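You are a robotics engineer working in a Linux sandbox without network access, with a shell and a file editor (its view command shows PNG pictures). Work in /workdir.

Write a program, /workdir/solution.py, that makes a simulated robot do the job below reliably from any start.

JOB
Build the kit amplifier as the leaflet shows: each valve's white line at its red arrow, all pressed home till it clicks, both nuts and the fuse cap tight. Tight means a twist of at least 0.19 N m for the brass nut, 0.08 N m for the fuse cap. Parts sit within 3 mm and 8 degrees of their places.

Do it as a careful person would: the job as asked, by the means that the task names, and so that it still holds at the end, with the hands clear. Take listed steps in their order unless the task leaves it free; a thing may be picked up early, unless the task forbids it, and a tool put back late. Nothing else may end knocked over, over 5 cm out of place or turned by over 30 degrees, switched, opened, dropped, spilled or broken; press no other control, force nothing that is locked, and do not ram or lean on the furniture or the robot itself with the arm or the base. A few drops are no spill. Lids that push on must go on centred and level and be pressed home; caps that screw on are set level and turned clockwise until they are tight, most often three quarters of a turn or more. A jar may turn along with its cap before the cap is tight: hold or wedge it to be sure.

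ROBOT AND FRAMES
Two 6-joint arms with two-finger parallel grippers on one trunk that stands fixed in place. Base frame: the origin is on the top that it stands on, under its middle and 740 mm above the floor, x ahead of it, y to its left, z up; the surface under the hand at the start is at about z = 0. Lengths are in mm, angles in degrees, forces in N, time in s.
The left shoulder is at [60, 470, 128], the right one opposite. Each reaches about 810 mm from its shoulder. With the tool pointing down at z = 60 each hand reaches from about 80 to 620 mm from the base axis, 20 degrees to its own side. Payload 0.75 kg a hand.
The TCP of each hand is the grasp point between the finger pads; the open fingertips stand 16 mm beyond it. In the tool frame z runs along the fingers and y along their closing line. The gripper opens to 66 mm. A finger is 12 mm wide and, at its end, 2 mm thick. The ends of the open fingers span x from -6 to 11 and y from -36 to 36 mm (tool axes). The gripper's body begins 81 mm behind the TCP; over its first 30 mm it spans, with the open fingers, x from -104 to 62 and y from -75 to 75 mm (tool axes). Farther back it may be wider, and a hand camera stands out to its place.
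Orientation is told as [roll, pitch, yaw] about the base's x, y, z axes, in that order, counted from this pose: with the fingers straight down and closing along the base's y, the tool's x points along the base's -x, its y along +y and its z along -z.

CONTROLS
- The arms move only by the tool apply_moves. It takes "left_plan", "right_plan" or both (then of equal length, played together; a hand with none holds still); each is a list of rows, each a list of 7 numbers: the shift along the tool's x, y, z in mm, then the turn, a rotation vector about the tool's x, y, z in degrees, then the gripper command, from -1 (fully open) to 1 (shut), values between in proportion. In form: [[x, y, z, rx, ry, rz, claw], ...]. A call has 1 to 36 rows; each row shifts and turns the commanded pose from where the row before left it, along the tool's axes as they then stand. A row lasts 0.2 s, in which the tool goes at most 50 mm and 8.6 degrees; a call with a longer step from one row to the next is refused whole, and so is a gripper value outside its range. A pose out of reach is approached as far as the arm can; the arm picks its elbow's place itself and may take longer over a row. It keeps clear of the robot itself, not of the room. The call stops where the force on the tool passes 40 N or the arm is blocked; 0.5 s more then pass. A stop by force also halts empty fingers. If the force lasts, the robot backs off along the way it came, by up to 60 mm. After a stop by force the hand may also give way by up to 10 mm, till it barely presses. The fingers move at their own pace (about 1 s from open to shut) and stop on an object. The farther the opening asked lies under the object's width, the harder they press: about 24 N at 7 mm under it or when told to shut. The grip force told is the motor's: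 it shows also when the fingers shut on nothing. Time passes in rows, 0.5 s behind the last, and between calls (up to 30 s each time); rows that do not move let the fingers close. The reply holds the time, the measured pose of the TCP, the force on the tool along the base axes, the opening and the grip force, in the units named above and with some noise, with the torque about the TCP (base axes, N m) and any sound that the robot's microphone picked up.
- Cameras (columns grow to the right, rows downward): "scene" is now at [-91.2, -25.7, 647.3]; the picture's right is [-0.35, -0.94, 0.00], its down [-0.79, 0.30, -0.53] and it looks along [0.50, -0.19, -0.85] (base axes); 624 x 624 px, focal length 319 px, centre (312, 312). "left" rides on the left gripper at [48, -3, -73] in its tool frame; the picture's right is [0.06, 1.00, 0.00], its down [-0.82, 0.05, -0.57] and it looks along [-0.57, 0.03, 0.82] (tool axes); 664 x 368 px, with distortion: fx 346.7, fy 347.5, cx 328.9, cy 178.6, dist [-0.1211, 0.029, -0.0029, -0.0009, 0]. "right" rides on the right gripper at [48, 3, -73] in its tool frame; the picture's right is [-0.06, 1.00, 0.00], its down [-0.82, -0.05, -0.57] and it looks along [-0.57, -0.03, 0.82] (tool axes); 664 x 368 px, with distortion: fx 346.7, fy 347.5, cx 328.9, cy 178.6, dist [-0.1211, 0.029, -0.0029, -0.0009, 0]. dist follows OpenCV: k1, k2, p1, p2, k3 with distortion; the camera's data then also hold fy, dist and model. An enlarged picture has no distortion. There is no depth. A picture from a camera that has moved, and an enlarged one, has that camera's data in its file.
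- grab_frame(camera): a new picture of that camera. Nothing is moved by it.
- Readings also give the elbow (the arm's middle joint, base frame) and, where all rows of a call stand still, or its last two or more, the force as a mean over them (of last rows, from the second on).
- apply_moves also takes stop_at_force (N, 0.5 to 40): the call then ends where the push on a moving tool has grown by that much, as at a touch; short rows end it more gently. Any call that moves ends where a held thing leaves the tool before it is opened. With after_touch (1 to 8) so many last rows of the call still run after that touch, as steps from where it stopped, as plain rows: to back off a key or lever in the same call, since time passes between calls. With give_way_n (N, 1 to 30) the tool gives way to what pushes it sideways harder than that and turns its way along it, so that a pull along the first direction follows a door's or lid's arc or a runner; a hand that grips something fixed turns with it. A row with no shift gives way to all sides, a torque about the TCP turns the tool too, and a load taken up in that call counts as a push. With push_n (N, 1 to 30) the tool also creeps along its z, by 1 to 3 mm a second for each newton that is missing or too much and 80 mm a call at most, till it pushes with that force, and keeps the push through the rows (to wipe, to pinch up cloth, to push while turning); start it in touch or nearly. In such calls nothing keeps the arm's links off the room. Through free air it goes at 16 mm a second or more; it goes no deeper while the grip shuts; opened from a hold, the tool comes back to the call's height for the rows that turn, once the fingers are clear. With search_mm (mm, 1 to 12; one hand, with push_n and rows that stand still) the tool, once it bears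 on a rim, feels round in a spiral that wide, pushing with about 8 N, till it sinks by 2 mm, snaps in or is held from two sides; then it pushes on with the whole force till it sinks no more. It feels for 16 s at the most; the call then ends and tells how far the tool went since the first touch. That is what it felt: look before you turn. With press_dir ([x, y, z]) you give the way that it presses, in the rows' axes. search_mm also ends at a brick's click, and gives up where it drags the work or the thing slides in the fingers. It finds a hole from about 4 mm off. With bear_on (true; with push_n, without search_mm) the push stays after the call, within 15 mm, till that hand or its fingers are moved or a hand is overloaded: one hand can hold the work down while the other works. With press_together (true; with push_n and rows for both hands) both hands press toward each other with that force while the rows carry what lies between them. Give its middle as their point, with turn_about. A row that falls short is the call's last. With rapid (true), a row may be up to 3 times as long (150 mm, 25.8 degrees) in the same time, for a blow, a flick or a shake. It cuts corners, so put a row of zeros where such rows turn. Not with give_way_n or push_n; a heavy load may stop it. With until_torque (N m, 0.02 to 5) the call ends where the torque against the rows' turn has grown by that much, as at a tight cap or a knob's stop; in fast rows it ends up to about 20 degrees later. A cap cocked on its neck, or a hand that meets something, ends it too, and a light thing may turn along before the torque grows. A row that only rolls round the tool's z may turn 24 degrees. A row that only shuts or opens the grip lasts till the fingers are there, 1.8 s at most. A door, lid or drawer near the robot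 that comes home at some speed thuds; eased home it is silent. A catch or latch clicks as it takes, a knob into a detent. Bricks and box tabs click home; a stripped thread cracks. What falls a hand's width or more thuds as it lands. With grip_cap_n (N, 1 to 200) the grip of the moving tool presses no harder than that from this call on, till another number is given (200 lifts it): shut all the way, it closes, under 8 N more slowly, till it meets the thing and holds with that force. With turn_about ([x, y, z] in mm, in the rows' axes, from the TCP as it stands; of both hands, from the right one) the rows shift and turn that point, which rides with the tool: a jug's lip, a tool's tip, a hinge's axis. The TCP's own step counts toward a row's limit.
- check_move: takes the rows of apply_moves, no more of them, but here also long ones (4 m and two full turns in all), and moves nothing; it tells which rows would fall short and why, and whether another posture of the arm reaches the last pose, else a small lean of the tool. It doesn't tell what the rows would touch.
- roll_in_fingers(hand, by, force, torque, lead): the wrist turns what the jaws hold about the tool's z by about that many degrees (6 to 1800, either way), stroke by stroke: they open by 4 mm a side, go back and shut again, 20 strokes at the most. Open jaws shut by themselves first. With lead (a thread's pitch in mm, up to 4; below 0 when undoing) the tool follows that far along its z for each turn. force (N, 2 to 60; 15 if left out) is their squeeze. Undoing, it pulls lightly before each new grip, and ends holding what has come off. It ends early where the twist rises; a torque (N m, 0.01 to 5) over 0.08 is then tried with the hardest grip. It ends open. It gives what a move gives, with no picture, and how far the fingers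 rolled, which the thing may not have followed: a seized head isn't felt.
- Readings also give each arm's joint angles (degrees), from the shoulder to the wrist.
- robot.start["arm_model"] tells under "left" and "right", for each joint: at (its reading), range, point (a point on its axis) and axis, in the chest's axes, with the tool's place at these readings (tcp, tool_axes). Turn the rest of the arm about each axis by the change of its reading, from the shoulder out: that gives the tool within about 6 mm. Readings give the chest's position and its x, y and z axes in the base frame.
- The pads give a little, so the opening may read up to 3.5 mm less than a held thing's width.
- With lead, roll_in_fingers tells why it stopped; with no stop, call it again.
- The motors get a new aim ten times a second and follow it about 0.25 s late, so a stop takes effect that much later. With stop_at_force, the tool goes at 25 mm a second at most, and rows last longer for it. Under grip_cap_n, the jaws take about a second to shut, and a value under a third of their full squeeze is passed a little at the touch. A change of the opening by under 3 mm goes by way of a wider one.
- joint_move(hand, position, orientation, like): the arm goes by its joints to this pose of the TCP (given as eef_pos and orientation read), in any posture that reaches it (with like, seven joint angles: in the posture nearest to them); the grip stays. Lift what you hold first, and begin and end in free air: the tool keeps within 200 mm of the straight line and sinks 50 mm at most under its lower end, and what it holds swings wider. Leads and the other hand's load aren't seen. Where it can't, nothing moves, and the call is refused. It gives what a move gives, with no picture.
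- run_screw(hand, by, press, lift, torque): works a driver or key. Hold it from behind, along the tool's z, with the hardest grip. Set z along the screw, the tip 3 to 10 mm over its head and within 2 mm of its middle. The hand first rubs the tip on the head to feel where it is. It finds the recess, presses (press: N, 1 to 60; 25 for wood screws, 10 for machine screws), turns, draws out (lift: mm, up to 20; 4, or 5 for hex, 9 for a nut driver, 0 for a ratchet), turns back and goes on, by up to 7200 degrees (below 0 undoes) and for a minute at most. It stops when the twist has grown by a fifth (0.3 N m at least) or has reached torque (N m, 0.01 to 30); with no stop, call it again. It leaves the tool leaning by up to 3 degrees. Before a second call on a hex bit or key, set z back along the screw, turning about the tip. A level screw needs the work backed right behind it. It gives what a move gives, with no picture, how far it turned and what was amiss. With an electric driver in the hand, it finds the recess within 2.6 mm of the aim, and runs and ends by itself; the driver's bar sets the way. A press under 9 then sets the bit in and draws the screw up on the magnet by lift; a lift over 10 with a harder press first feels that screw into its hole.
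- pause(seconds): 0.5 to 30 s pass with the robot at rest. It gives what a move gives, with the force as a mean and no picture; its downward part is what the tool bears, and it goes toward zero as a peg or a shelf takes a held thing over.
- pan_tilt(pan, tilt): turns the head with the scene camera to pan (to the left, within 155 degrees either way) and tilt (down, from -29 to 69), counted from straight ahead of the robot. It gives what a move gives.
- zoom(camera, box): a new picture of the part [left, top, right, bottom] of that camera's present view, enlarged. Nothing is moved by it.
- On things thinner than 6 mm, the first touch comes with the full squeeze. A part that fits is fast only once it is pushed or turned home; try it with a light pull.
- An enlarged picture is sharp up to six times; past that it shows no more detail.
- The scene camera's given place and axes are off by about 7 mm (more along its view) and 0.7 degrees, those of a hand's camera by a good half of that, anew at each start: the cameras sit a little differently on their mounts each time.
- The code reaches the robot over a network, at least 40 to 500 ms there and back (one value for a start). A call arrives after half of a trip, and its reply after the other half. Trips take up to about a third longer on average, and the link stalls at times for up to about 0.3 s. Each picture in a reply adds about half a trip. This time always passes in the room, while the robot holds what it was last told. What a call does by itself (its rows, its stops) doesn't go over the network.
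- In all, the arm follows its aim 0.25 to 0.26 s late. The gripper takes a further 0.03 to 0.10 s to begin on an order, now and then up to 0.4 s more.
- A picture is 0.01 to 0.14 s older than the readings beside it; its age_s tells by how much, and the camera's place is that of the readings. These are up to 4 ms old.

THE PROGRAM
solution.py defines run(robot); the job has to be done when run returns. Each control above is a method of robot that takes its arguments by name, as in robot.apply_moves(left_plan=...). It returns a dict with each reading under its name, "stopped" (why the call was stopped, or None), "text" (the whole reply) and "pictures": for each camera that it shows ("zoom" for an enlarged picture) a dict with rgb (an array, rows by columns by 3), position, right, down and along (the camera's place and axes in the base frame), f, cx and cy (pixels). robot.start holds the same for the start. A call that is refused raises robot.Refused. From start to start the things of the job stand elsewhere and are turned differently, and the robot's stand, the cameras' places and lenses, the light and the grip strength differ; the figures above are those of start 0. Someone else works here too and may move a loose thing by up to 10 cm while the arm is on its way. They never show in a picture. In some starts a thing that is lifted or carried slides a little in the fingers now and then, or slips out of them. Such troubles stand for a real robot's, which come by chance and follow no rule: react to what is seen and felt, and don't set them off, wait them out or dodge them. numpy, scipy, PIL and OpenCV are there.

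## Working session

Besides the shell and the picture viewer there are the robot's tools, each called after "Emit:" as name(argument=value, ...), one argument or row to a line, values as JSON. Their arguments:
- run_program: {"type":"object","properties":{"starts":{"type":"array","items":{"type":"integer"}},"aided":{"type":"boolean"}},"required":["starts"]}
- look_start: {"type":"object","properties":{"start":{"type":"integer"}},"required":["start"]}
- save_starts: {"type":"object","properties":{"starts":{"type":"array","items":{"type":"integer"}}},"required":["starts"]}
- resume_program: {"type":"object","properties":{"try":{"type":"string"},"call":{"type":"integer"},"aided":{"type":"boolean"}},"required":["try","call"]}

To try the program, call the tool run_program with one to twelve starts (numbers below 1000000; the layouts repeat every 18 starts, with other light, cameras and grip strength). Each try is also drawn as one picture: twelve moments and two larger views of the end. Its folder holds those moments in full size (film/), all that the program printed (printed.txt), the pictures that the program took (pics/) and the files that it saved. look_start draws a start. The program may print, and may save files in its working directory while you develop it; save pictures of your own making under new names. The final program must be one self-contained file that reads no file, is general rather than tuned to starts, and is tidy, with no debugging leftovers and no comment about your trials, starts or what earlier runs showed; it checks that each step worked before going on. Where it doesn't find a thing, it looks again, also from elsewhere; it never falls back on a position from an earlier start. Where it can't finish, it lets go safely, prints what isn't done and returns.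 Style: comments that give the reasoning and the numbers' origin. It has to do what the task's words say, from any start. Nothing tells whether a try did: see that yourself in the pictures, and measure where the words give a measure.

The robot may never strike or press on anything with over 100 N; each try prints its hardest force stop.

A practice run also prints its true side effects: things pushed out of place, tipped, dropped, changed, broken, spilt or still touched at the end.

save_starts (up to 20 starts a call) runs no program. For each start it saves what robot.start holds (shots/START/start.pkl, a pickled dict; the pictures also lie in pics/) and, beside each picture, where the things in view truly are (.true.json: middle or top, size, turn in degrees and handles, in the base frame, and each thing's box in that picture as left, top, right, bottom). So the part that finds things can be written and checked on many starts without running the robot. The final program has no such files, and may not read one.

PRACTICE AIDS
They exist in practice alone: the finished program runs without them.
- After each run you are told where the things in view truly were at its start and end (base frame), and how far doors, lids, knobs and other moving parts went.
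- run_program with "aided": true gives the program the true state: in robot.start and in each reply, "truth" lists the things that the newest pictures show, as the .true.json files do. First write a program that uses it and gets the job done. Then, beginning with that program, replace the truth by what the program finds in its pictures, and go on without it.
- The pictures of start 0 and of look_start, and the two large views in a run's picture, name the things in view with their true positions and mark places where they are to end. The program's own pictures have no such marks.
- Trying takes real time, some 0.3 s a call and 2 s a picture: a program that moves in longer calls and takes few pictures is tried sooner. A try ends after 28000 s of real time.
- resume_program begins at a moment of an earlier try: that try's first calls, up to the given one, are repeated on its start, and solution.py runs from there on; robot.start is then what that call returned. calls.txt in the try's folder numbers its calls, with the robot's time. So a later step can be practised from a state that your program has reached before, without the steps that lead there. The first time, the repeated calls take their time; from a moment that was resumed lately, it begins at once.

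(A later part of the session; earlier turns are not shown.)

```bash
cd /workdir && cat src/70_plan.py
```

```text
# ---------------------------------------------------------------------------------------------
# Choosing hands, grasps and ways. Costs are rough measures of risk: 1 is worth avoiding.
# ---------------------------------------------------------------------------------------------

# Where the pads meet a part: the height on its axis, and how far beyond the TCP that lies. The
# second grip is for where the first has no room. The rectifier rolls on its bulge, so it is
# taken by its straight top.
GRIPS = {TRANSFORMER: [(21, 6), (23, 11)], NUT: [(9, 11), (10, 12.5)],
         CAPACITOR: [(41, 5), (38, 11)], RECTIFIER: [(88, 11), (63, 11)],
         SMALL_VALVE: [(38, 6), (36, 11)], SHIELD: [(38, 6), (36, 11)],
         POWER_VALVE: [(57, 5), (57, 11)], FUSE: [(24, 12), (19, 20.7)],
         FUSE_CAP: [(22, 10), (24, 12)], JEWEL: [(7.5, 12), (8, 13.5)], KNOB: [(11, 10), (12, 12)]}
KEYED = (*BASES, KNOB)
# Setting a part down on the way and taking it up again; laying it out in the open before that.
DETOUR, LAYING_OUT = 3.0, 17.0


def girth(kind, grasp):
    """The part's width between the pads, whose ends lie about 10 mm beyond the TCP."""
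    height = grasp[..., 2, 3] + 10 * grasp[..., 2, 2]
    return 2 * np.interp(height[..., None] + (-5, 0, 5), *kind.profile.T[::-1]).max(-1)


def shallow(kind, tilt):
    """How far beyond the TCP a lying part's axis is if the fingertips' lower corner, 7 mm from
    their middle, keeps 1.2 mm over the table; 13.5 mm at least."""
    tilt = np.radians(abs(tilt))
    return max(16.5 + (1.2 + 7 * abs(np.cos(tilt)) - kind.radius) / np.sin(tilt), 13.5)


def standoff(kind, grasp):
    """How far back along the tool the fingertips are well clear of a part (35 mm at least)."""
    depths = (grasp[..., :3, 2] @ kind.points.T).min(-1) - (grasp[..., :3, 2] * grasp[..., :3, 3]).sum(-1)
    return np.maximum(26.5 - depths, 35)


def backed(tools, distances):
    tools = np.array(tools)
    tools[..., :3, 3] -= np.asarray(distances)[..., None] * tools[..., :3, 2]
    return tools


def lift_off(arm, tool):
    """Where a hand goes with a part just gripped: up, and outward if it is beside the arm's base."""
    outward = (tool[:3, 3] - arm.shoulder) * (1, 1, 0)
    return shift(*12 * unit(outward) * (length(outward) < 165)) @ lifted(tool, 25)


def cheapest(costs):
    return np.unravel_index(costs.argmin(), costs.shape)


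class Place:
    """Where a part belongs: its pose on the chassis, and the heights above that pose at which
    its foot meets a rim on the way down."""

    def __init__(self, kind, at, foot, rims):
        self.kind, self.seat, self.rims = kind, shift(*at, foot), [rim - foot for rim in rims]


class Planner:
    """Weighs the ways to bring parts of one kind to their places.

    A table holds a cost for each grasp: a row for each grip and tilt, a column for each azimuth
    about the part's axis. A grasp is the tool's pose in the part's frame.
    """

    def __init__(self, bench, kind):
        self.bench, self.kind, self.tables, self.free_spots = bench, kind, {}, None
        rows = [(*grip, tilt, 0, (0.4 + 1.6 * (kind is RECTIFIER)) * k) for k, grip in enumerate(GRIPS[kind])
                for tilt in (0, 12, -12, 25, -25, 45, -45, 60, -60)]
        self.usual = len(rows)
        # A fallen part, or one close by an arm's base, may leave room only for the very
        # fingertips, at one of its ends or with the edge of the pads. One that stands on its head
        # is taken at a slant, to be laid flat.
        rows += [(share * kind.height, shallow(kind, tilt), sign * tilt, 0, 1 + 4 * abs(share - 0.55))
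                 for share in (0.25, 0.42, 0.6, 0.85) for sign in (1, -1)
                 for tilt in (45, 60, 75, 90, 135)[:4 + (kind in FLAT_TOPPED)]]
        rows += [(height, 12, tilt, aside, 2.5) for height in (GRIPS[kind][1][0], 0.45 * kind.height)
                 for tilt in (12, -12, 25, -25) for aside in (-3.5, 3.5)]
        self.all_grasps = SPINS @ np.array([shift(z=height) @ turn(1, tilt) @ TOOL_DOWN @ shift(aside, 0, -depth)
                                            for height, depth, tilt, aside, _ in rows])[:, None]
        self.grasps, self.awkward = self.all_grasps[:self.usual], np.array(rows)[:, 4:]
        # Held level, a part swings about pads that are far from its middle.
        self.overhang = abs(np.array(rows)[:, :1] - kind.height / 2) / 20

    def table(self, arm, pose, grasps, rise, but=None, fine=False):
        """The cost of each grasp of a part at a pose, and the opening to come and go with.

        The part must be able to rise by so much. Fine work wants a steady, upright hand.
        """
        key = arm.name, pose.tobytes(), grasps.tobytes()
        if key not in self.tables:
            tools, strain = pose @ grasps, self.bench.strain
            leaning = np.degrees(np.arccos(np.clip(-tools[..., 2, 2], -1, 1)))
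            costs = (strain(arm, tools) * (1 if fine else 0.5) + (leaning / (15 if fine else 40)) ** 2
                     + 0.3 * strain(arm, lifted(tools, rise))
                     + 0.1 * strain(arm, backed(tools, standoff(self.kind, grasps))))
            costs[leaning > 75] = np.inf
            openings, girths = np.zeros(costs.shape), girth(self.kind, grasps).round()
            for width in np.unique(girths[np.isfinite(costs)]):
                these = np.isfinite(costs) & (girths == width)
                extra, openings[these] = self.room(tools[these], width, but, not fine)
                costs[these] += extra
            costs += self.bench.whim * self.bench.chance.random(costs.shape)
            self.spare_base(arm, tools, standoff(self.kind, grasps), costs)
            self.tables[key] = costs, openings
        return self.tables[key]

    @staticmethod
    def spare_base(arm, tools, standoffs, costs):
        """Adds to the costs what the robot's guard round the arm's base forbids.

        To within 5 mm, it keeps five points of the wide open hand so far from four points in
        the base. Grasps that come near that are put to check_move, till the four best are known.
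        """
        base = [arm.shoulder * (1, 1, 0) + (x, y, 54) for x in (-18, 29) for y in (-19, 19)]
        hand = np.array([(4, -33, 12, 1), (4, 33, 12, 1), (1, -42, -44, 1), (1, 42, -44, 1), (-76, 0, -117, 1)])
        placed = (hand @ np.swapaxes(tools, -1, -2))[..., :3]
        gaps = (length(placed[..., None, :] - base).min(-1) - (88, 88, 109, 109, 92)).min(-1)
        costs += np.where(gaps < -9, np.inf, (np.maximum(15 - gaps, 0) / 8) ** 2)
        for barred in arm.barred:
            costs += 8 * ((length(tools[..., :3, 3] - barred[:3, 3]) < 15)
                          & (length(tools[..., :3, 0] - barred[:3, 0]) < 0.45))
        known = 0
        for k in np.argsort(costs, None)[:np.isfinite(costs).sum() * (gaps.min() < 13)]:
            k = np.unravel_index(k, costs.shape)
            before = backed(tools[k], standoffs[k])
            if gaps[k] > 13 or known < 4 and arm.permits(lifted(before, 60), lifted(before, 30), before,
                                                         tools[k], lift_off(arm, tools[k])):
                known += 1
            else:
                costs[k] = np.inf

    def room(self, tools, width, but, on_table):
        """What the things round a hand cost, and how wide its fingers can open."""
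        solids = self.bench.obstacles(but)
        gaps = clearances(solids, tools, BODY_POINTS)
        costs, openings = np.full(len(tools), np.inf), np.zeros(len(tools))
        for margin, needed, cost in ((9, 4, 0), (5, 3, 1), (3, 1.5, 3), (2, -1, 10)):
            left = np.flatnonzero(np.isinf(costs) & (gaps > 3))
            if len(left):
                opening = min(width + 2 * margin, OPENING)
                # Below the fingertips 1 mm is enough: hence the lift.
                fits = left[clearances(solids, lifted(tools[left], needed - 1),
                                       finger_points(opening)) > needed]
                costs[fits], openings[fits] = cost, opening
        if on_table:
            tips = np.array([(x, side * (width / 2 + out), 13, 1)
                             for x in (-5, 5) for side in (-1, 1) for out in (6, 13)])
            tips = (tips @ tools.transpose(0, 2, 1))[..., :3]
            costs += 8 * (self.bench.cluttered(tips) * (tips[..., 2] < 18)).mean(1)
        return costs + (np.maximum(15 - gaps, 0) / 8) ** 2, openings

    def at_place(self, arm, place, grasps, but):
        """The table for mounting a part."""
        pose = self.bench.chassis @ place.seat
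        costs, openings = self.table(arm, pose, grasps, place.rims[0] + 10, but, fine=True)
        # The hand's camera looks along the tool's -x, and should have the chassis before it.
        inward = unit(self.bench.chassis[:2, 3] - pose[:2, 3])
        return costs + 0.3 * (1 + (pose @ grasps)[..., :2, 0] @ inward), openings

    def stroke(self, arm, part):
        """For screwing a part down: (cost, first grasp, degrees free to turn clockwise, opening)."""
        costs, openings = self.table(arm, part.pose, self.grasps, 10, part, fine=True)
        free = (costs < costs.min(1)[:, None] + 3.5) & (self.bench.strain(arm, part.pose @ self.grasps) < 8)
        steps = np.cumprod([np.roll(free, k, 1) for k in range(29)], 0).sum(0) - 1
        costs = costs.min(1)[:, None] + self.awkward[:self.usual] + 25 / np.maximum(steps, 0.1)
        row, column = cheapest(costs)
        passed = (column - np.arange(max(steps[row, column], 0) + 1)) % len(AZIMUTHS)
        return costs[row, column], self.grasps[row, column], 10 * steps[row, column], openings[row, passed].min()

    def prod(self, arm, part):
        """For pressing on a part's top with the fingertips: (cost, tool pose in its frame)."""
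        grasps = SPINS @ np.array([shift(z=self.kind.height) @ turn(1, tilt) @ TOOL_DOWN @ shift(z=-16)
                                   for tilt in (0, 12, -12, 25, -25)])[:, None]
        tools = part.pose @ grasps
        costs = (self.table(arm, part.pose, grasps, 18, part, fine=True)[0]
                 + length(tools - arm.pose)[..., :3].sum(-1) / 300 + 0.2 * (1 - tools[..., :3, 0] @ arm.pose[:3, 0]))
        return costs.min(), grasps[cheapest(costs)]

    def spots(self, radius):
        """Bare places of a radius on the table, and what each costs."""
        bench = self.bench
        spots = table_spots(bench.mosaic, (0, 560, -560, 480), 30)
        gaps = np.min([solid.gap(spots + 5 * EZ) for solid in bench.obstacles()], 0) - radius
        keep = (gaps > 14) & bench.in_sight(bench.mosaic, spots + 25 * EZ)
        keep &= np.all([length((spots - arm.shoulder)[:, :2]) > 210 for arm in bench.arms], 0)
        spots, gaps = spots[keep], gaps[keep]
        around = spots[:, None] + np.vstack([arc(0, 0, 3, r, 12)[:, :3]
                                             for r in (5, radius, radius + 12)])
        return spots, (20 * bench.cluttered(around).mean(1) + (np.maximum(40 - gaps, 0) / 20) ** 2
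                       + bench.whim * bench.chance.random(len(spots)))

    def likely_spots(self, radius, target, *uses):
        """The few spots most worth weighing in full, judged by reach alone; a use is an arm and
        its grasps."""
        if self.free_spots is None or self.free_spots[0] != radius:
            self.free_spots = radius, *self.spots(radius)
        _, spots, own = self.free_spots
        places = np.array([shift(*spot) for spot in spots]).reshape(-1, 1, 1, 4, 4)
        costs, chosen = own + length(spots - target) / 500, []
        for arm, grasps in uses:
            tools = places @ grasps[:, ::3]
            costs = costs + (0.6 * self.bench.strain(arm, lifted(tools, 20))
                             + 3 * (1 + tools[..., 2, 2])).min((1, 2))
        for k in np.argsort(costs)[:np.isfinite(costs).sum()]:
            if len(chosen) < 3 and all(length(spots[k] - spots[j]) > 50 for j in chosen):
                chosen.append(k)
        return [(shift(*spots[k]), own[k]) for k in chosen]

    def laid_out(self, arm):
        """Yields (cost, pose) for laying the held part flat where a better grasp is free."""
        kind, grasp = self.kind, inverse(arm.hold)
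        flat = turn(1, 90) @ shift(*-kind.middle) @ min(SPINS, key=lambda spin: (spin @ grasp)[0, 3])
        # A part that is thinner than the fingertips is let go just above the table.
        tips = put(flat @ grasp, finger_points(2 * kind.radius))[:, 2].min()
        flat = SPINS[::3] @ lifted(flat, max(kind.radius, 1.3 - tips))
        for spot, cost in self.likely_spots(kind.height / 2 + 8, arm.pose[:3, 3], (arm, self.grasps[:5])):
            for pose in spot @ flat:
                down = self.table(arm, pose, grasp[None, None], 15, arm.load)[0].min()
                # Only a grasp that leans well toward the part's top can stand it up.
                up = self.table(arm, pose, self.grasps[14:], 25, arm.load)[0].min()
                yield cost + down + min(up, 30), pose

    def ways(self, part, place, arm, direct):
        """Yields (cost, grasp, opening to take it with, pose to set it down in or None) for an arm.

        If the arm already holds the part, its grasp is given. A part that is round, or whose
        line is yet unknown, can be mounted at any azimuth; else only at the one it was taken at.
        """
        def mounting(costs):
            if self.kind not in KEYED:
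                return np.broadcast_to(costs.min(1)[:, None], costs.shape)
            if part.marked:
                return costs
            luck = np.minimum(costs, costs.min() + DETOUR + 1).mean(1)
            return np.broadcast_to(luck[:, None], costs.shape)

        if arm.load is part:
            grasps = (SPINS @ inverse(arm.hold))[None]
            taking, openings = np.where(AZIMUTHS == 0, 0, np.inf)[None], np.zeros((1, 36))
        else:
            at_ease = part.upright and length((part.centre - arm.shoulder)[:2]) > 150
            grasps = self.grasps if at_ease else self.all_grasps
            taking, openings = self.table(arm, part.pose, grasps, 25, part)
            taking = taking + (self.awkward + self.overhang * (not part.upright))[:len(grasps)]
        if np.isinf(taking).all():
            return
        usable = taking.min(1) < taking.min() + 12
        grasps, taking, openings = grasps[usable], taking[usable], openings[usable]
        if direct:
            costs = taking + mounting(self.at_place(arm, place, grasps, arm.load)[0])
            best = cheapest(costs)
            yield costs[best], grasps[best], openings[best], None
            if costs[best] < taking.min() + DETOUR + 1:
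                return
        target = put(self.bench.chassis, place.seat[:3, 3])
        for taker in self.bench.arms:
            later = self.at_place(taker, place, self.grasps, arm.load)[0] + self.awkward[:self.usual]
            if np.isinf(later).all():
                continue
            # By the time it is taken up again its line is known.
            if not (self.kind in KEYED and part.marked):
                later = np.broadcast_to(later.min(1)[:, None], later.shape)
            for spot, cost in self.likely_spots(self.kind.radius, target, (arm, grasps), (taker, self.grasps[:5])):
                down = self.table(arm, spot, grasps, 15, arm.load)[0]
                up = self.table(taker, spot, self.grasps, 25, arm.load)[0]
                for k, spin in enumerate(SPINS):
                    first = taking + np.roll(down, -k, 1)
                    second = min((np.roll(up, -k, 1) + later).min(), 40)
                    best = cheapest(first)
                    yield DETOUR + cost + first[best] + second, grasps[best], openings[best], spot @ spin

    def best(self, part, place, arms, direct=True):
        """The cheapest way: (cost, arm, grasp, opening, pose to set the part down in or None)."""
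        ways = [(way[0], arm, *way[1:]) for arm in arms for way in self.ways(part, place, arm, direct)]
        least = min([way[0] for way in ways], default=np.inf)
        for arm in arms if least > LAYING_OUT and not part.upright else ():
            if arm.load is part:
                ways += [(LAYING_OUT + cost, arm, None, None, pose) for cost, pose in self.laid_out(arm)]
            elif part.laid_out < 2:
                costs, openings = self.table(arm, part.pose, self.all_grasps, 25, part)
                best = cheapest(costs + self.awkward)
                ways.append((LAYING_OUT + costs[best], arm, self.all_grasps[best], openings[best], None))
        return min(ways, key=lambda way: way[0], default=(np.inf,))

    def choose(self, parts, places):
        """The part and place to do next, with an eye to the pair that is left, and the way."""
        def vacant(place, part):
            needed = put(self.bench.chassis @ place.seat, self.kind.points)
            return all(other.solid.gap(needed).min() > 3 for other in parts if other is not part)

        ways = {(part, place): self.best(part, place, self.bench.arms) if vacant(place, part) else (np.inf,)
                for part in parts for place in places}

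        def in_all(pair):
            rest = [way[0] for other, way in ways.items() if not set(other) & set(pair)]
            return ways[pair][0] + 0.9 * min(min(rest, default=0), 30)

        pair = min(ways, key=in_all)
        return *pair, ways[pair]
```

```bash
cd /workdir && cat src/75_handling.py
```

```text
# ---------------------------------------------------------------------------------------------
# Taking, showing, plugging in and screwing down
# ---------------------------------------------------------------------------------------------

# The samples of an enlarged picture share the shape's own errors, so a spread has to be ten
# times tighter to keep its weight against them.
ENLARGED = 0.1
LATCHED = CAPACITOR, RECTIFIER, SMALL_VALVE, SHIELD, POWER_VALVE, JEWEL, KNOB
# Where a hole is tried for, along the tool's x and y. It takes a part from about 1.4 mm off, and
# a part's foot is least well known along x, the way it can swing between the pads.
ASIDES = (0, 0), (1.6, 0), (-1.6, 0), (0, 1.5), (0, -1.5), (3.6, 0), (-3.6, 0)
# The degrees that a part turns till it bears, its thread's pitch, and what counts as tight in N m.
THREADS = {NUT: (2160, 1.0, 0.19), FUSE_CAP: (720, 1.5, 0.08)}


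class Handler:
    """What one arm does with parts."""

    def __init__(self, bench, arm):
        self.bench, self.arm = bench, arm

    @property
    def held(self):
        return self.arm.pose @ self.arm.hold

    def tool_for(self, pose):
        return pose @ inverse(self.arm.hold)

    def close_look(self, part, pose, spread, reach, camera=None):
        """An enlarged picture of a part that should be within reach mm of a pose, and its fit."""
        view = self.bench.look(camera or self.arm.name, put(pose, part.kind.points), reach + 4)
        return view, recognised(view, part.kind, pose, spread, self.bench.solids(part), reach)

    @staticmethod
    def follow_pointer(view, seen):
        """Turns a knob's pose to its pointer; returns whether that showed."""
        degrees = pointer_turn(view, seen.pose) if seen.kind is KNOB else None
        if degrees is not None:
            seen.pose = seen.pose @ turn(2, degrees)
        return degrees is not None

    # Taking

    def locate(self, part):
        """Looks at a loose part from close by; returns whether it lies much as was thought."""
        bench, kind = self.bench, part.kind
        spread = ENLARGED * np.array((6, 6, 0.5, 0.2, 0.2, 0.1) if part.upright else (4, 4, 4, 4, 4, 0.1))
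        view, seen = self.close_look(part, part.pose, spread, 12)
        if lean(part.pose) > 40:
            seen.pose = rested(kind, seen.pose, view.eye, bench.supports())
        if not part.upright and seen.score < 0.52:
            # From afar a fallen part may have been taken for lying otherwise.
            whole, zone = bench.glance(self.arm), np.repeat(part.centre[:2], 2) + (-50, 50, -50, 50)
            score = sighting([whole], kind, seen.pose, FALLEN, bench.solids(part)).score
            for other in find_parts([whole], {kind: 1}, zone, bench.supports(), bench.racks,
                                    bench.parts(part), bench.level(part.centre)):
                seen = other if other.score > score + 0.05 or seen.score < 0.36 else seen
        if part.upright and seen.score < 0.55 and kind in FLAT_TOPPED:
            other = recognised(view, kind, on_head(kind, part.pose), spread, bench.solids(part), 12)
            seen = other if other.score > max(seen.score + 0.1, 0.55) else seen
        # Other things look like a squat part: one that was doubtful from afar has to be clear now.
        if seen.score < (0.5 if kind.height <= 30 and part.upright and part.score < 0.65 else 0.36):
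            self.seek_nearby(part, glimpsed=seen.score > 0.2)
            raise Trouble(f"the {kind.name} is not where it was seen")
        part.marked |= self.follow_pointer(view, seen)
        change = untwist(inverse(part.pose) @ seen.pose)
        part.pose = seen.pose
        return length(change[:3]) < 7 and length(change[3:]) < 10

    def seek_nearby(self, part, glimpsed):
        """Looks round for a part that may have been moved. What has shown a little like it at the
        old place gets one more look, from another side, and is then known as something else."""
        bench = self.bench
        bench.loose.remove(part)
        if part.doubted:
            bench.lookalikes.append(part)
        zone = np.repeat(part.centre[:2], 2) + (-120, 120, -120, 120)
        found = bench.adopt([bench.glance(self.arm)], {part.kind: 1}, zone)
        if not found and not part.doubted:
            (bench.loose if glimpsed else bench.lookalikes).append(part)
        for other in [part, *found]:
            other.doubted = length(other.centre - part.centre) < 20

    def pick(self, part, grasp, opening):
        """Takes a part up. Returns False, hands empty, if its grasp has to be chosen anew."""
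        bench, arm, kind = self.bench, self.arm, part.kind
        bench.take_turn(arm)
        arm.set_opening(opening)
        bench.travel(arm, backed(part.pose @ grasp, standoff(kind, grasp)))
        if not self.locate(part):
            return False
        tool = part.pose @ grasp
        if not arm.permits(tool, lift_off(arm, tool)):
            arm.barred.append(tool)
            return False
        arm.line(backed(tool, standoff(kind, grasp) - 7), 8)
        arm.settle(backed(tool, standoff(kind, grasp) - 7), 1.3)
        arm.line(tool, 6)
        arm.settle(tool, 1.0)
        if kind is FUSE and not part.upright:
            # The fingertips have to reach under its middle, 3 mm over the table: they touch that.
            arm.nudge_down(2)
        arm.jaws(0)
        # The pads centre the part between them; along and across them it stays where it was.
        miss = untwist(inverse(tool) @ arm.pose)
        arm.load, arm.hold = part, shift(-miss[0], 0, -miss[2]) @ inverse(grasp)
        self.feel_hold()
        pops = list(arm.pops)
        arm.line(lift_off(arm, arm.pose), 6)
        # A part that is taken out of a socket pops, as it should.
        arm.pops = pops
        self.feel_hold()
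        part.strained = not part.upright
        if part.strained:
            self.check_hold()
        return True

    def holds(self):
        """The pads give by up to 3.5 mm; a part that is caught askew reads wider."""
        arm = self.arm
        return -5 < arm.width - girth(arm.load.kind, inverse(arm.hold)) < 6 and arm.width > 2

    def feel_hold(self):
        if not self.holds():
            raise Trouble(f"the fingers do not hold the {self.arm.load.kind.name}")

    def hold_spread(self, loose):
        """The covariance of a held part's pose. Between the soft pads it can slide along x and z
        and tip about x and y."""
        about = inverse(self.arm.hold) @ shift(z=8)
        _, slopes = derivative(lambda x: untwist(about @ twist(x) @ inverse(about)), np.zeros(6))
        spread = ENLARGED * (np.array([2, 0.8, 1.5, 3, 4, 0.3]) + np.repeat([loose, 0], 3))
        return slopes @ np.diag(spread ** 2) @ slopes.T

    def check_hold(self):
        """Sees how the part lies in the fingers. It may have slid down, or have been pushed up.
        Held level, pressed on or caught by its edge, it may also have swung far about the pads.
        Things behind it can look alike, most of all through glass, so the farther off a fit lies,
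        the better it has to be. The fingers hide the fuse."""
        self.feel_hold()
        arm, part, spread = self.arm, self.arm.load, self.hold_spread(0)
        if part.kind is FUSE:
            return
        view, shifted = self.close_look(part, self.held, spread, 7)
        solids, pads = self.bench.solids(part), arm.pose @ shift(z=10)
        unmoved = sighting([view], part.kind, self.held, spread, solids)
        slides = range(-15 if part.strained else -3, 19, 3)
        seen, _ = max([(unmoved, 0), (shifted, 0.03 * length(shifted.centre - unmoved.centre)),
                       *regripped(view, part.kind, self.held, pads, slides, spread, solids)],
                      key=lambda fit: fit[0].score - fit[1])
        # A large, opaque part scores 0.57 and more where it truly is.
        if seen.score < (0.55 if part.kind in (TRANSFORMER, CAPACITOR, SHIELD) else 0.45 * part.strained):
            view, hold = self.bench.look(arm.name), inverse(pads) @ self.held
            swung = max((recognised(view, part.kind, pads @ turn(1, swing) @ shift(z=slide) @ hold, spread, solids, 5)
                         for swing in range(-78, 79, 12) for slide in (0, 10, 20)[:1 if part.kind in BASES else 3]),
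                        key=lambda part: part.score)
            seen = swung if swung.score > max(seen.score + 0.08, 0.45) else seen
        if seen.score > 0.35:
            part.marked |= self.follow_pointer(view, seen)
            arm.hold = inverse(arm.pose) @ seen.pose

    def find_line(self):
        """Turns a valve before the scene camera till two views agree on its white line.

        A gleam on the base looks like the line, but doesn't turn with the valve. One that is held
        at a steep slant can't be turned round, and is looked at after its next grasp.
        """
        bench, arm, part = self.bench, self.arm, self.arm.load
        if angle(arm.hold[:3, 2], -EZ) > 50:
            return
        poses = shift(260, np.sign(arm.shoulder[1]) * 230, 190) @ SPINS
        facings = np.array([heading(put(inverse(pose), bench.overview.eye)) for pose in poses])
        costs = bench.strain(arm, self.tool_for(poses))
        costs += abs(joints(arm.shoulder, self.tool_for(poses))[:, 5] - arm.q[5]) / 100
        contrasts, guess, part.marked = np.zeros((0, 360)), 270 if part.marked else None, False
        trusted = False
        while np.isfinite(costs).any() and angle(arm.hold[:3, 2], -EZ) < 65:
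            if guess is None:
                unseen = np.isnan(contrasts).all(0)
                wanted = -(unseen & (abs(wrap(DEGREES - facings[:, None])) < 45)).sum(1) / 10
            else:
                wanted = (wrap(facings - guess) / 15) ** 2
            k = np.nanargmin(costs + wanted)
            costs[abs(wrap(facings - facings[k])) < 25] = np.inf
            bench.travel(arm, self.tool_for(poses[k]))
            if not trusted:
                self.check_hold()
            self.feel_hold()
            view, seen = self.close_look(part, self.held, self.hold_spread(2), 8, "scene")
            trusted = seen.score > 0.33 and length((seen.pose - self.held)[:3, 3]) < 5
            if seen.score > 0.25:
                contrasts = np.vstack([contrasts, line_contrast(view, part.kind, seen.pose)])
                guess, confirmed = agreed_line(contrasts)
                if confirmed:
                    arm.hold, part.marked = arm.hold @ turn(2, guess + 90), True
                    return

    # Putting down

    def lower(self, pose, height, step):
        self.arm.line(self.tool_for(lifted(pose, height)), step, touching=True)

    def dip(self, pose, below, within=0.5):
        """Lets the held part's foot down through a pose, from 4 mm above; returns its height."""
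        return self.arm.dip(self.tool_for(pose), self.arm.hold[:3, 3], 4, below, within)

    def let_go(self, opening):
        """Opens before anything else moves: the latches give way to a light pull."""
        arm = self.arm
        distance = standoff(arm.load.kind, inverse(arm.hold))
        arm.jaws(opening)
        arm.load = None
        arm.line(backed(arm.pose, distance), 9)

    def set_down(self, pose):
        bench, arm, part = self.bench, self.arm, self.arm.load
        bench.travel(arm, self.tool_for(lifted(pose, 15)))
        self.check_hold()
        opening = Planner(bench, part.kind).table(arm, pose, inverse(arm.hold)[None, None], 15, part)[1]
        # The arm is soft: aiming 3 mm too low rests the part with a few newtons.
        self.dip(pose, 3, 2)
        self.feel_hold()
        part.pose = shift(*(self.held - pose)[:2, 3]) @ pose
        part.laid_out += not part.upright
        self.let_go(max(opening[0, 0], arm.width + 8))

    # Mounting

    def sight_chassis(self):
        """The chassis as this hand sees it from where it is. The fingers and the parts hide much
        of it, so a poorer fit will do as long as it agrees with what is known."""
        bench, arm = self.bench, self.arm
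        view = bench.look(arm.name)
        hiding = [arm.load.kind.solid(self.held)] if arm.load else []
        for wide in (False, True):
            fit = bench.fit_chassis(view, wide, learn=False, hiding=hiding)
            off = length(untwist(inverse(bench.chassis) @ fit.pose)[:3])
            if fit.sound and off < 12 or fit.support > 0.28 and fit.hits > 14 and off < 3:
                return fit.pose
            if fit.count < 50:
                return bench.chassis
        raise Trouble("the chassis is not where it was seen")

    def wring(self, seat):
        """Works a tight plug home with small turns to and fro, which take over its friction. A
        leaning hand gives way sideways under the push and cants the plug, so each round aims
        against what the last one showed of that."""
        arm, lead, first = self.arm, np.zeros(2), len(self.arm.sounds)
        for _ in range(7):
            before = (self.held - seat)[:3, 3]
            if before[2] < -3 or "snap" in arm.sounds[first:] or not arm.synced:
                return
            lead = np.clip(lead - 0.7 * before[:2] * (length(before[:2]) > 2), -6, 6)
            goal = shift(*lead, before[2] - 1.5 * arm.give) @ seat
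            arm.follow([arm.reach(self.tool_for(goal @ turn(2, degrees)))
                        for degrees in (6, 12, 6, 0, -6, -12, -6, 0)], touching=True)
            after = (self.held - seat)[:3, 3]
            if before[2] - after[2] < 0.7 and (length(after[:2]) < 2.5 or after[2] > 7):
                return

    def insert(self, seat, place, may_search):
        """Lowers the held part over each rim and presses it home; returns whether it got there.

        A part that catches on a rim is tried all round the aim, with a light touch each time. The
        robot's own search comes last, as it can make a tall part swing in the fingers.
        """
        def height():
            return (self.held - seat)[2, 3]

        def heard(sound):
            return sound in arm.sounds[first:]

        def feel_in():
            reply = arm.press(8, 2, search_mm=5)
            return "two sides" in (reply["stopped"] or "") and length((self.held - seat)[:2, 3]) < 4

        def past(rim):
            return height() < rim - 2.5 or heard("snap")

        def coax(level):
            """Pushes on lightly, for as long as the part follows, till its foot is below a level."""
            for _ in range(6):
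                before = height()
                if before < level or heard("snap") or not arm.synced:
                    return
                arm.nudge_down(min(before - level, 2.5) + 2)
                if before - height() < 0.7:
                    return

        arm, kind, first = self.arm, place.kind, len(self.arm.sounds)
        arm.load.strained = True
        for rim in place.rims:
            for aside in ASIDES if arm.synced else ():
                aim = shift(*aside[0] * arm.pose[:2, 0] + aside[1] * arm.pose[:2, 1]) @ seat
                self.dip(lifted(aim, rim), min(4.5, arm.give))
                if kind is CAPACITOR and not heard("snap"):
                    self.wring(aim)
                else:
                    coax(rim - 2.5)
                if length((self.held - aim)[:2, 3]) > 9:
                    # It slides off something, so it can't lie in the fingers as was thought.
                    return False
                if past(rim) or not arm.synced:
                    seat = aim
                    break
                if height() > rim + 2:
                    # It bears on the rim sooner than it should, so it hangs lower in the fingers.
                    arm.hold = inverse(arm.pose) @ lifted(self.held, rim - height())
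                arm.undip(3)
            else:
                if arm.synced and may_search:
                    self.dip(lifted(seat, rim), min(3, arm.give))
            if not past(rim) and not (may_search and (feel_in() or past(rim))):
                return False
        if kind is SHIELD and arm.synced and not heard("snap"):
            self.lower(seat, 1.5, 2)
        if kind is SHIELD and heard("pop") and height() < 6:
            # It has rocked its valve loose, which has to click again before the shield does.
            return True
        if arm.synced and not heard("snap"):
            self.lower(seat, -2.5, 2 if rim < 20 else 4)
        for _ in range(4):
            before = height()
            if heard("snap"):
                break
            arm.press(11 if kind in LATCHED else 6)
            if before - height() < 2:
                break
        if kind not in LATCHED:
            # A part that has slid in the fingers is home at another height: then its hole tells.
            return -2.5 < height() < 2.5 or feel_in() and height() < 8
        if not heard("snap"):
            feel_in()
        if not heard("snap"):
            arm.press(16)
        arm.load.clicked = heard("snap")
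        return arm.load.clicked

    def mount(self, place):
        """Puts the held part in its place. Returns False, still holding it, if it has swung in the
        fingers, so that its way has to be chosen anew."""
        bench, arm, part, kind = self.bench, self.arm, self.arm.load, place.kind
        grasps = (SPINS @ inverse(arm.hold))[None]
        costs, openings = Planner(bench, kind).at_place(arm, place, grasps, part)
        k = 0 if kind in KEYED else costs.argmin()
        clear, planned = place.rims[0] + 10, arm.hold
        bench.travel(arm, self.tool_for(lifted(bench.chassis @ place.seat @ SPINS[k], clear)))
        for attempt in range(3):
            self.check_hold()
            if angle(arm.hold[:3, 2], planned[:3, 2]) > 14:
                return False
            seat = self.sight_chassis() @ place.seat @ SPINS[k]
            if self.insert(seat, place, attempt > (kind is FUSE)):
                break
            self.lower(seat, clear, 5)
            arm.sync()
            if not self.holds():
                # It may have stayed behind because it was on its thread after all.
                break
        else:
            raise Trouble(f"the {kind.name} does not go home")
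        self.let_go(max(openings[0, k], girth(kind, inverse(arm.hold)) + 5))
        self.confirm(part, place)
        return True

    def confirm(self, part, place):
        """Counts a part that was let go as mounted if it is seen to stand at its place."""
        bench, kind = self.bench, part.kind
        part.pose = bench.chassis @ place.seat
        bench.fit_chassis(bench.look(self.arm.name), hiding=[part.solid])
        part.pose = seat = bench.chassis @ place.seat
        spread = ENLARGED * np.array([1.5, 1.5, 1.5, 4, 4, 0.1])
        view, seen = self.close_look(part, seat, spread, 4)
        if kind is FUSE and view.sample(view.project(put(seen.pose, 32 * EZ)), view.rgb).mean() < 30:
            # The empty holder's hole has the outline of the fuse's end, but that reads 50 and more.
            seen.score = 0.0
        off = put(inverse(seat), seen.centre) * (1, 1, 0)
        if kind in (CAPACITOR, *BASES) and seen.score > 0.45 and length(off) > 1.9 + 0.5 * part.reseats:
            # A latch also takes a tall part that leans, with its middle near the 3 mm allowed.
            part.pose = seat @ twist(np.r_[0, 0, 0, np.degrees(np.cross(EZ, off) / kind.middle[2])])
            part.reseats += 1
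            raise Trouble(f"the {kind.name} stands askew")
        if seen.score < 0.4 and not part.clicked and kind not in (FUSE, *BASES):
            other = perched(view, kind, seat, bench.solids(part))
            if other.score > 0.55 and lean(other.pose) > 8:
                part.pose = other.pose
                raise Trouble(f"the {kind.name} leans on a rim")
        bench.loose.remove(part)
        if seen.score < 0.3 and not part.clicked:
            bench.lost[kind] = part.centre
            raise Trouble(f"the {kind.name} is not at its place")
        part.place, part.seat = place, place.seat
        bench.mounted.append(part)

    def press_home(self, part, grasp):
        """Presses on a mounted part with the fingertips: on a shield's rim, else on its middle.
        Returns how far above its seat it then is."""
        bench, arm, pops = self.bench, self.arm, list(self.arm.pops)
        bench.take_turn(arm)
        bench.travel(arm, lifted(bench.chassis @ part.seat @ grasp, 18))
        tool = self.sight_chassis() @ part.seat @ grasp
        arm.set_opening(24.5 if part.kind is SHIELD else 0)
        # The least drag at the top can lever a part out of its latch: hence the shoulder alone.
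        # If it pops all the same, the next push takes it in again.
        for depth in (6, 6, 8, 8, 11):
            first = len(arm.sounds)
            arm.sync()
            height = arm.dip(tool, 16 * EZ, 13, depth)
            arm.undip(16)
            sounds = [sound for sound in arm.sounds[first:] if sound in ("snap", "pop")]
            part.clicked = sounds[-1] == "snap" if sounds else part.clicked
            if part.clicked:
                arm.pops = pops
                break
        return height

    def tighten(self, part, grasp, span, opening):
        """Screws a part down, stroke by stroke. Returns False if it isn't there to be gripped.

        The torque reads to 0.02 N m, so the aim is three times that above what counts as tight.
        """
        def tool(degrees, distance=0.0):
            return backed(pose @ turn(2, -degrees) @ grasp, distance)

        bench, arm, pose = self.bench, self.arm, self.bench.chassis @ part.seat
        (needed, pitch, tight), clear = THREADS[part.kind], standoff(part.kind, grasp)
        first, best, limit = 0.0, 0.0, max(part.turned, needed) + 360
        bench.take_turn(arm)
        arm.set_opening(opening)
        bench.travel(arm, tool(0, clear))
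        # The wrist's own friction shows in its torque: that is felt in free air first.
        friction = np.mean([*map(arm.wind, arm.leading([arm.reach(tool(d, clear)) for d in range(3, 18, 3)]))])
        while True:
            # The chassis may have slid under the last stroke, and the hand may face away from it.
            seen = self.close_look(part, pose, ENLARGED * np.array([2, 2, 0.5, 0.2, 0.2, 0.1]), 5)[1]
            if seen.score > 0.4:
                pose = shift(*(seen.pose - pose)[:2, 3]) @ pose
            arm.line(tool(first), 8)
            arm.settle(tool(first), 0.7)
            arm.jaws(0)
            if abs(arm.width - girth(part.kind, grasp)) > 5:
                return False
            gone, most = self.stroke(part, grasp, span - first, friction + tight + 0.06)
            part.turned, best = part.turned + gone, max(best, most - friction)
            part.seat = lifted(part.place.seat, -pitch * min(part.turned, needed) / 360)
            pose = lifted(pose, (bench.chassis @ part.seat - pose)[2, 3])
            arm.jaws(opening)
            arm.line(backed(arm.pose, clear), 9)
            if best > tight + 0.06 or part.turned > limit:
                break
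            # The nut has eight flats: the next grip meets it just as this one did.
            last, first = first + gone, (first + gone) % 45 * (span > 80)
            arm.follow([arm.reach(tool(d, clear)) for d in np.linspace(last, first, int(gone / 22.5) + 3)])
        bench.calibration.loosen_chassis()
        if best < tight + 0.02:
            raise Trouble(f"the {part.kind.name} does not get tight")
        return True

    def stroke(self, part, grasp, span, torque):
        """Turns a gripped part clockwise, pressing lightly, till the wrist bears a torque; returns
        the degrees gone and the most that it bore.

        On a part that is tight the pads slip and roll off it, dragging the chassis along. So the
        torque is read after each step, and the steps are short where it may be about to rise.
        """
        arm, near = self.arm, THREADS[part.kind][0] - 200 - part.turned
        about = lifted(arm.pose @ inverse(grasp), -1.5)
        degrees = [d for d in np.arange(7.5, span + 1, 7.5) if d % 45 == 0 or d > min(near, span - 7.5)]
        commands, most = arm.leading([arm.reach(about @ turn(2, -d) @ grasp) for d in degrees]), 0.0
        for gone, command in zip(degrees, commands):
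            most = max(most, arm.wind(command))
            if most > torque or length((arm.pose @ inverse(grasp) - about)[:2, 3]) > 3.5:
                break
        return gone, most
```

```bash
cd /workdir && cat src/80_job.py; cat tmp/q1.py; cat tmp/st.py; cat tmp/ed.py; cat dev/only.py
```

```text
# ---------------------------------------------------------------------------------------------
# The job
# ---------------------------------------------------------------------------------------------

def steps():
    """The leaflet's steps in their order: a kind of part and its places."""
    listed = [(TRANSFORMER, STUDS, 50, [108]), (NUT, STUDS, 99.8, [108]),
              (CAPACITOR, CAPACITOR_SOCKETS, 50.5, [58.7]), (RECTIFIER, [RECTIFIER_SOCKET], 50.5, [60.7]),
              (SMALL_VALVE, SMALL_SOCKETS, 50.5, [57.7]), (SHIELD, SMALL_SOCKETS, 50, [108, 57.7]),
              (POWER_VALVE, POWER_SOCKETS, 50.5, [60.7]), (FUSE, [FUSE_HOLDER], 54, [68]),
              (FUSE_CAP, [FUSE_HOLDER], 63, [86, 68]), (JEWEL, [LAMP], 51.5, [59.7]), (KNOB, SHAFTS, 53, [64.3])]
    return [Step(kind, [Place(kind, at, foot, rims) for at in places]) for kind, places, foot, rims in listed]


class Step:
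    """The places still to be filled with a kind of part, and the mounted parts that are still to
    be screwed down or pressed home."""

    def __init__(self, kind, places):
        self.kind, self.places, self.slack = kind, places, []

    @property
    def done(self):
        return not self.places and not self.slack


class Job:
    def __init__(self, robot):
        self.bench, self.steps = Bench(robot), steps()
        # A sum that fails, as a fit with nothing to go on does, is met like any other trouble.
        self.mishaps = Trouble, robot.Refused, ArithmeticError, LookupError, TypeError, ValueError

    def build(self):
        self.bench.calibrate()
        self.bench.survey()
        for step in self.steps:
            self.bench.whim, troubles, upset = 0.0, 0, False
            while not step.done:
                try:
                    if upset:
                        self.recover(step)
                    upset = False
                    self.advance(step)
                except self.mishaps as trouble:
                    print(f"{step.kind.name}: {trouble}")
                    self.bench.whim, troubles, upset = troubles, troubles + 1, True
                    if troubles > 11:
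                        return

    def withdraw(self):
        """Leaves both hands empty and out of the way, and tells what isn't done."""
        left = [step for step in self.steps if not step.done]
        for arm in self.bench.arms:
            for _ in range(3):
                try:
                    if left:
                        self.empty(arm, left[0])
                    self.bench.park(arm)
                    break
                except self.mishaps as trouble:
                    print(f"{arm.name} hand: {trouble}")
        for step in left:
            print(f"Not done: {step.kind.name}")

    def advance(self, step):
        """Makes a mounted part fast, or else mounts the next."""
        bench, kind = self.bench, step.kind
        if step.slack:
            self.make_fast(step.slack[0], step)
        else:
            if not any(part.kind is kind for part in bench.loose):
                bench.search(kind)
            parts = [part for part in bench.loose if part.kind is kind]
            part, place, way = Planner(bench, kind).choose(parts, step.places)
            self.deliver(part, place, way)
            step.places.remove(place)
            # A shield can rock its valve loose unheard, since only a call's last sound is told.
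            covered = [other for other in bench.mounted if other.kind is SMALL_VALVE
                       and kind is SHIELD and length((other.seat - part.seat)[:2, 3]) < 1]
            if kind in THREADS or kind in LATCHED and not part.clicked:
                step.slack += covered + [part]
            step.slack += covered
        for arm in bench.arms if not step.slack else ():
            # What has popped isn't told, so all that stood near is pressed, the shields first.
            near = [part for part in bench.parts() if part in bench.mounted and part.kind in LATCHED
                    and any(length((part.centre - at)[:2]) < 70 for at in arm.pops)]
            step.slack += sorted(near, key=lambda part: part.kind is not SHIELD)
            arm.pops = []

    def make_fast(self, part, step):
        """Screws a mounted part down or presses it home, with the hand that does so best."""
        bench = self.bench
        bench.parts()
        planner = Planner(bench, part.kind)
        plan = planner.stroke if part.kind in THREADS else planner.prod
        (cost, *how), arm = min(((plan(arm, part), arm) for arm in bench.arms), key=lambda way: way[0][0])
        if cost > 100:
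            raise Trouble(f"no hand can get at the {part.kind.name}")
        if part.kind in THREADS:
            height, seated = 0.0, Handler(bench, arm).tighten(part, *how)
        else:
            height = Handler(bench, arm).press_home(part, *how)
            seated = part.clicked or height < 3 and (part.kind not in KEYED or part.kind is not step.kind)
        if not seated and part.kind is not step.kind:
            raise Trouble(f"the {part.kind.name} has come out")
        step.slack.pop(0)
        if not seated:
            # It is gone, stands on a rim, or its key is turned: it has to be put in anew.
            bench.mounted.remove(part)
            bench.loose.append(Part(part.kind, lifted(part.pose, height)))
            bench.lost[part.kind] = part.centre
            step.places.append(part.place)
            raise Trouble(f"the {part.kind.name} is not seated")

    def deliver(self, part, place, way):
        """Takes a part to its place, by way of the table where it needs another hand or grasp."""
        bench, kind = self.bench, part.kind
        for moves in range(16):
            if np.isinf(way[0]) or moves > 9 and not way[1].load:
                break
            _, arm, grasp, opening, stand = way
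            handler = Handler(bench, arm)
            if not arm.load:
                if handler.pick(part, grasp, opening) and kind in BASES:
                    handler.find_line()
            elif stand is not None:
                handler.set_down(stand)
            elif handler.mount(place):
                return
            direct = not arm.load or part.marked or kind not in KEYED
            way = Planner(bench, kind).best(part, place, [arm] if arm.load else bench.arms, direct)
        if not part.upright and all(arm.load is not part for arm in bench.arms):
            # What was taken for a fallen part may be something else.
            bench.loose.remove(part)
            bench.lookalikes.append(part)
        raise Trouble("no way is found to take it to its place")

    def recover(self, step):
        """Empties the hands and maps the table anew."""
        for arm in self.bench.arms:
            self.empty(arm, step)
        self.bench.survey()

    def empty(self, arm, step):
        """Puts down what a hand still holds, and draws the open hand back."""
        bench, handler, part = self.bench, Handler(self.bench, arm), arm.load
        if part and handler.holds():
            arm.rise(20)
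            planner = Planner(bench, part.kind)
            way = planner.best(part, step.places[0], [arm], direct=False)
            if np.isfinite(way[0]):
                return handler.set_down(way[4])
            # With no good way, it is at least taken to a bare spot and lowered till it bears.
            for spot, _ in planner.likely_spots(part.kind.height, arm.pose[:3, 3])[:1]:
                lowest = put(handler.held, part.kind.points)[:, 2].min()
                with contextlib.suppress(Trouble):
                    bench.travel(arm, shift(*(spot - handler.held)[:2, 3], 20 - lowest) @ arm.pose)
            for _ in range(2):
                arm.press(4, 25)
        if part:
            bench.loose.remove(part)
            bench.lost[part.kind], arm.load = handler.held[:3, 3], None
        if arm.claw == 1:
            arm.jaws(arm.width + 14)
            arm.line(backed(arm.pose, 35), 9)


def run(robot):
    job = Job(robot)
    try:
        job.build()
    except job.mishaps as trouble:
        print(f"Stopping: {trouble}")
    job.withdraw()
from st import *
np.set_printoptions(precision=1,suppress=True,linewidth=200)
for run in ('027_start155','027_start173'):
    n=sorted(int(f.split('state')[1][:-4]) for f in glob.glob('runs/%s/state*.pkl'%run))[2]
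    b=from_state(run,n); p=[p for p in b.loose if p.kind is FUSE_CAP and p.centre[1]<0][0]; a=b.arms[1]
    print(run,n,'wall',b.wall,p.centre,'offs',b.calibration.x[15:21])
    C=pickle.load(open('runs/%s/calls.pkl'%run,'rb'))
    pl=Planner(b,FUSE_CAP); T=p.pose@pl.all_grasps; st=b.strain(a,T)
    base=[a.shoulder*(1,1,0)+(x,y,54) for x in (-18,29) for y in (-19,19)]
    hand=np.array([(4,-33,12,1),(4,33,12,1),(1,-42,-44,1),(1,42,-44,1),(-76,0,-117,1)])
    def gap(T): return (length((hand@np.swapaxes(T,-1,-2))[...,:3][...,None,:]-base).min(-1)-(88,88,109,109,92))
    g=gap(T).min(-1); ln=np.degrees(np.arccos(-T[...,2,2]))
    body=clearances(b.obstacles(p),T.reshape(-1,4,4),BODY_POINTS).reshape(g.shape)
    q=joints(a.shoulder,T)
    ok=np.isfinite(st)&(body>3)&(ln<75)
    for name,m in (('feasible',ok),('any',ln<50)):
        print(name)
        for k in np.argsort(-np.where(m,g,-99),None)[:6]:
            k=np.unravel_index(k,g.shape); r=a.solve(T[k]); print(tuple(map(int,k)),'gap',gap(T[k]),'read',None if r is None else gap(links(a.shoulder,r)[-1]).min().round(1),'lean %.0f to %.0f'%(ln[k],heading(-T[k][:3,2])),'strain %.1f body %.0f'%(st[k],body[k]),q[k],'elbow %.0f'%a.elbow_y(q[k]))
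"""bench from a stateN.pkl"""
import sys; sys.path[:0]=['/workdir/dev','/workdir/tmp']
from p1 import *
from pv import load,pview,render
def from_state(run,n):
    st=pickle.load(open('/workdir/runs/%s/state%d.pkl'%(run,n),'rb')); lay=int(run.split('start')[1])%18
    b=mkbench(18+lay); b.calibration.x=st['x']; b.calibration.anchor=st['anchor']; b.wall=st['wall']; b.racks=[(RACKS[i],p) for i,p in st['racks']]; b.leaflets=st['leaflets']
    b.loose,b.mounted,allp=[],[],[]
    for k,pose,m,marked in st['parts']:
        p=Part(KINDS[k],pose); p.marked=marked; allp.append(p)
        if m: p.seat=inverse(b.chassis)@pose; b.mounted.append(p)
        else: b.loose.append(p)
    for a,(q,w,hold,i) in zip(b.arms,st['arms']): a.q,a.width,a.hold,a.load=q,w,hold,None if i is None else allp[i]
    return b
def sub(p,a,b):
    s=open(p).read(); assert s.count(a)==1,(p,a,s.count(a)); open(p,'w').write(s.replace(a,b))
def span(p,a,b,new):
    s=open(p).read(); i=s.index(a); j=s.index(b,i) if b else len(s); open(p,'w').write(s[:i]+new+s[j:])
G,ED,CH,P,FU,FI,A,R,B,PL,H,J=['/workdir/src/%s.py'%n for n in '10_geometry 20_edges 30_chassis 35_parts 37_furniture 38_finding 40_arm 50_room 60_bench 70_plan 75_handling 80_job'.split()]
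ONLY={155:[7,8],173:[7,8],143:[0],146:[0],162:[0],164:[2],171:[10],144:[9,10]}
FLIP={162:TRANSFORMER,164:CAPACITOR,171:KNOB}
_advance=Job.advance
def take(b,part,tilt,arms):
    for _ in range(4):
        pl=Planner(b,part.kind); rows=[i for i,g in enumerate(pl.all_grasps) if i>=pl.usual and abs(angle(g[0][:3,2],-EZ)-tilt)<1]; W=[]
        for a in arms:
            c,o=pl.table(a,part.pose,pl.all_grasps[rows],25,part); c=c+pl.awkward[rows]; k=cheapest(c); W.append((c[k],a,pl.all_grasps[rows][k],o[k]))
        c,a,G,o=min(W,key=lambda w:w[0]); h=Handler(b,a)
        if h.pick(part,G,o): return h,pl.all_grasps
def flipping(job,step):
    if START in FLIP and step.kind is FLIP[START]:
        kind=FLIP.pop(START); b=job.bench
        part=min([p for p in b.loose if p.kind is kind and p.upright and p.pose[2,3]<1],key=lambda p:min(abs(length(p.centre-a.shoulder)-330) for a in b.arms))
        h,AG=take(b,part,45,b.arms); a=h.arm; pl=Planner(b,kind); G135=AG[[i for i,g in enumerate(AG) if abs(angle(g[0][:3,2],-EZ)-135)<1]]
        h.set_down(min(pl.laid_out(a),key=lambda w:w[0]+pl.table(a,w[1],G135,25,part)[0].min())[1])
        h,_=take(b,part,135,[a]); pl=Planner(b,kind); g=inverse(a.hold)[None,None]
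        poses=[on_head(kind,s@spin) for s,_ in pl.likely_spots(kind.radius+10,a.pose[:3,3],(a,pl.grasps[:5])) for spin in SPINS]
        h.set_down(min(poses,key=lambda p:pl.table(a,p,g,15,part)[0].min()))
        log('FLIPPED'); b.loose.remove(part); raise Trouble('flipped on purpose')
    return _advance(job,step)
Job.advance=flipping
```

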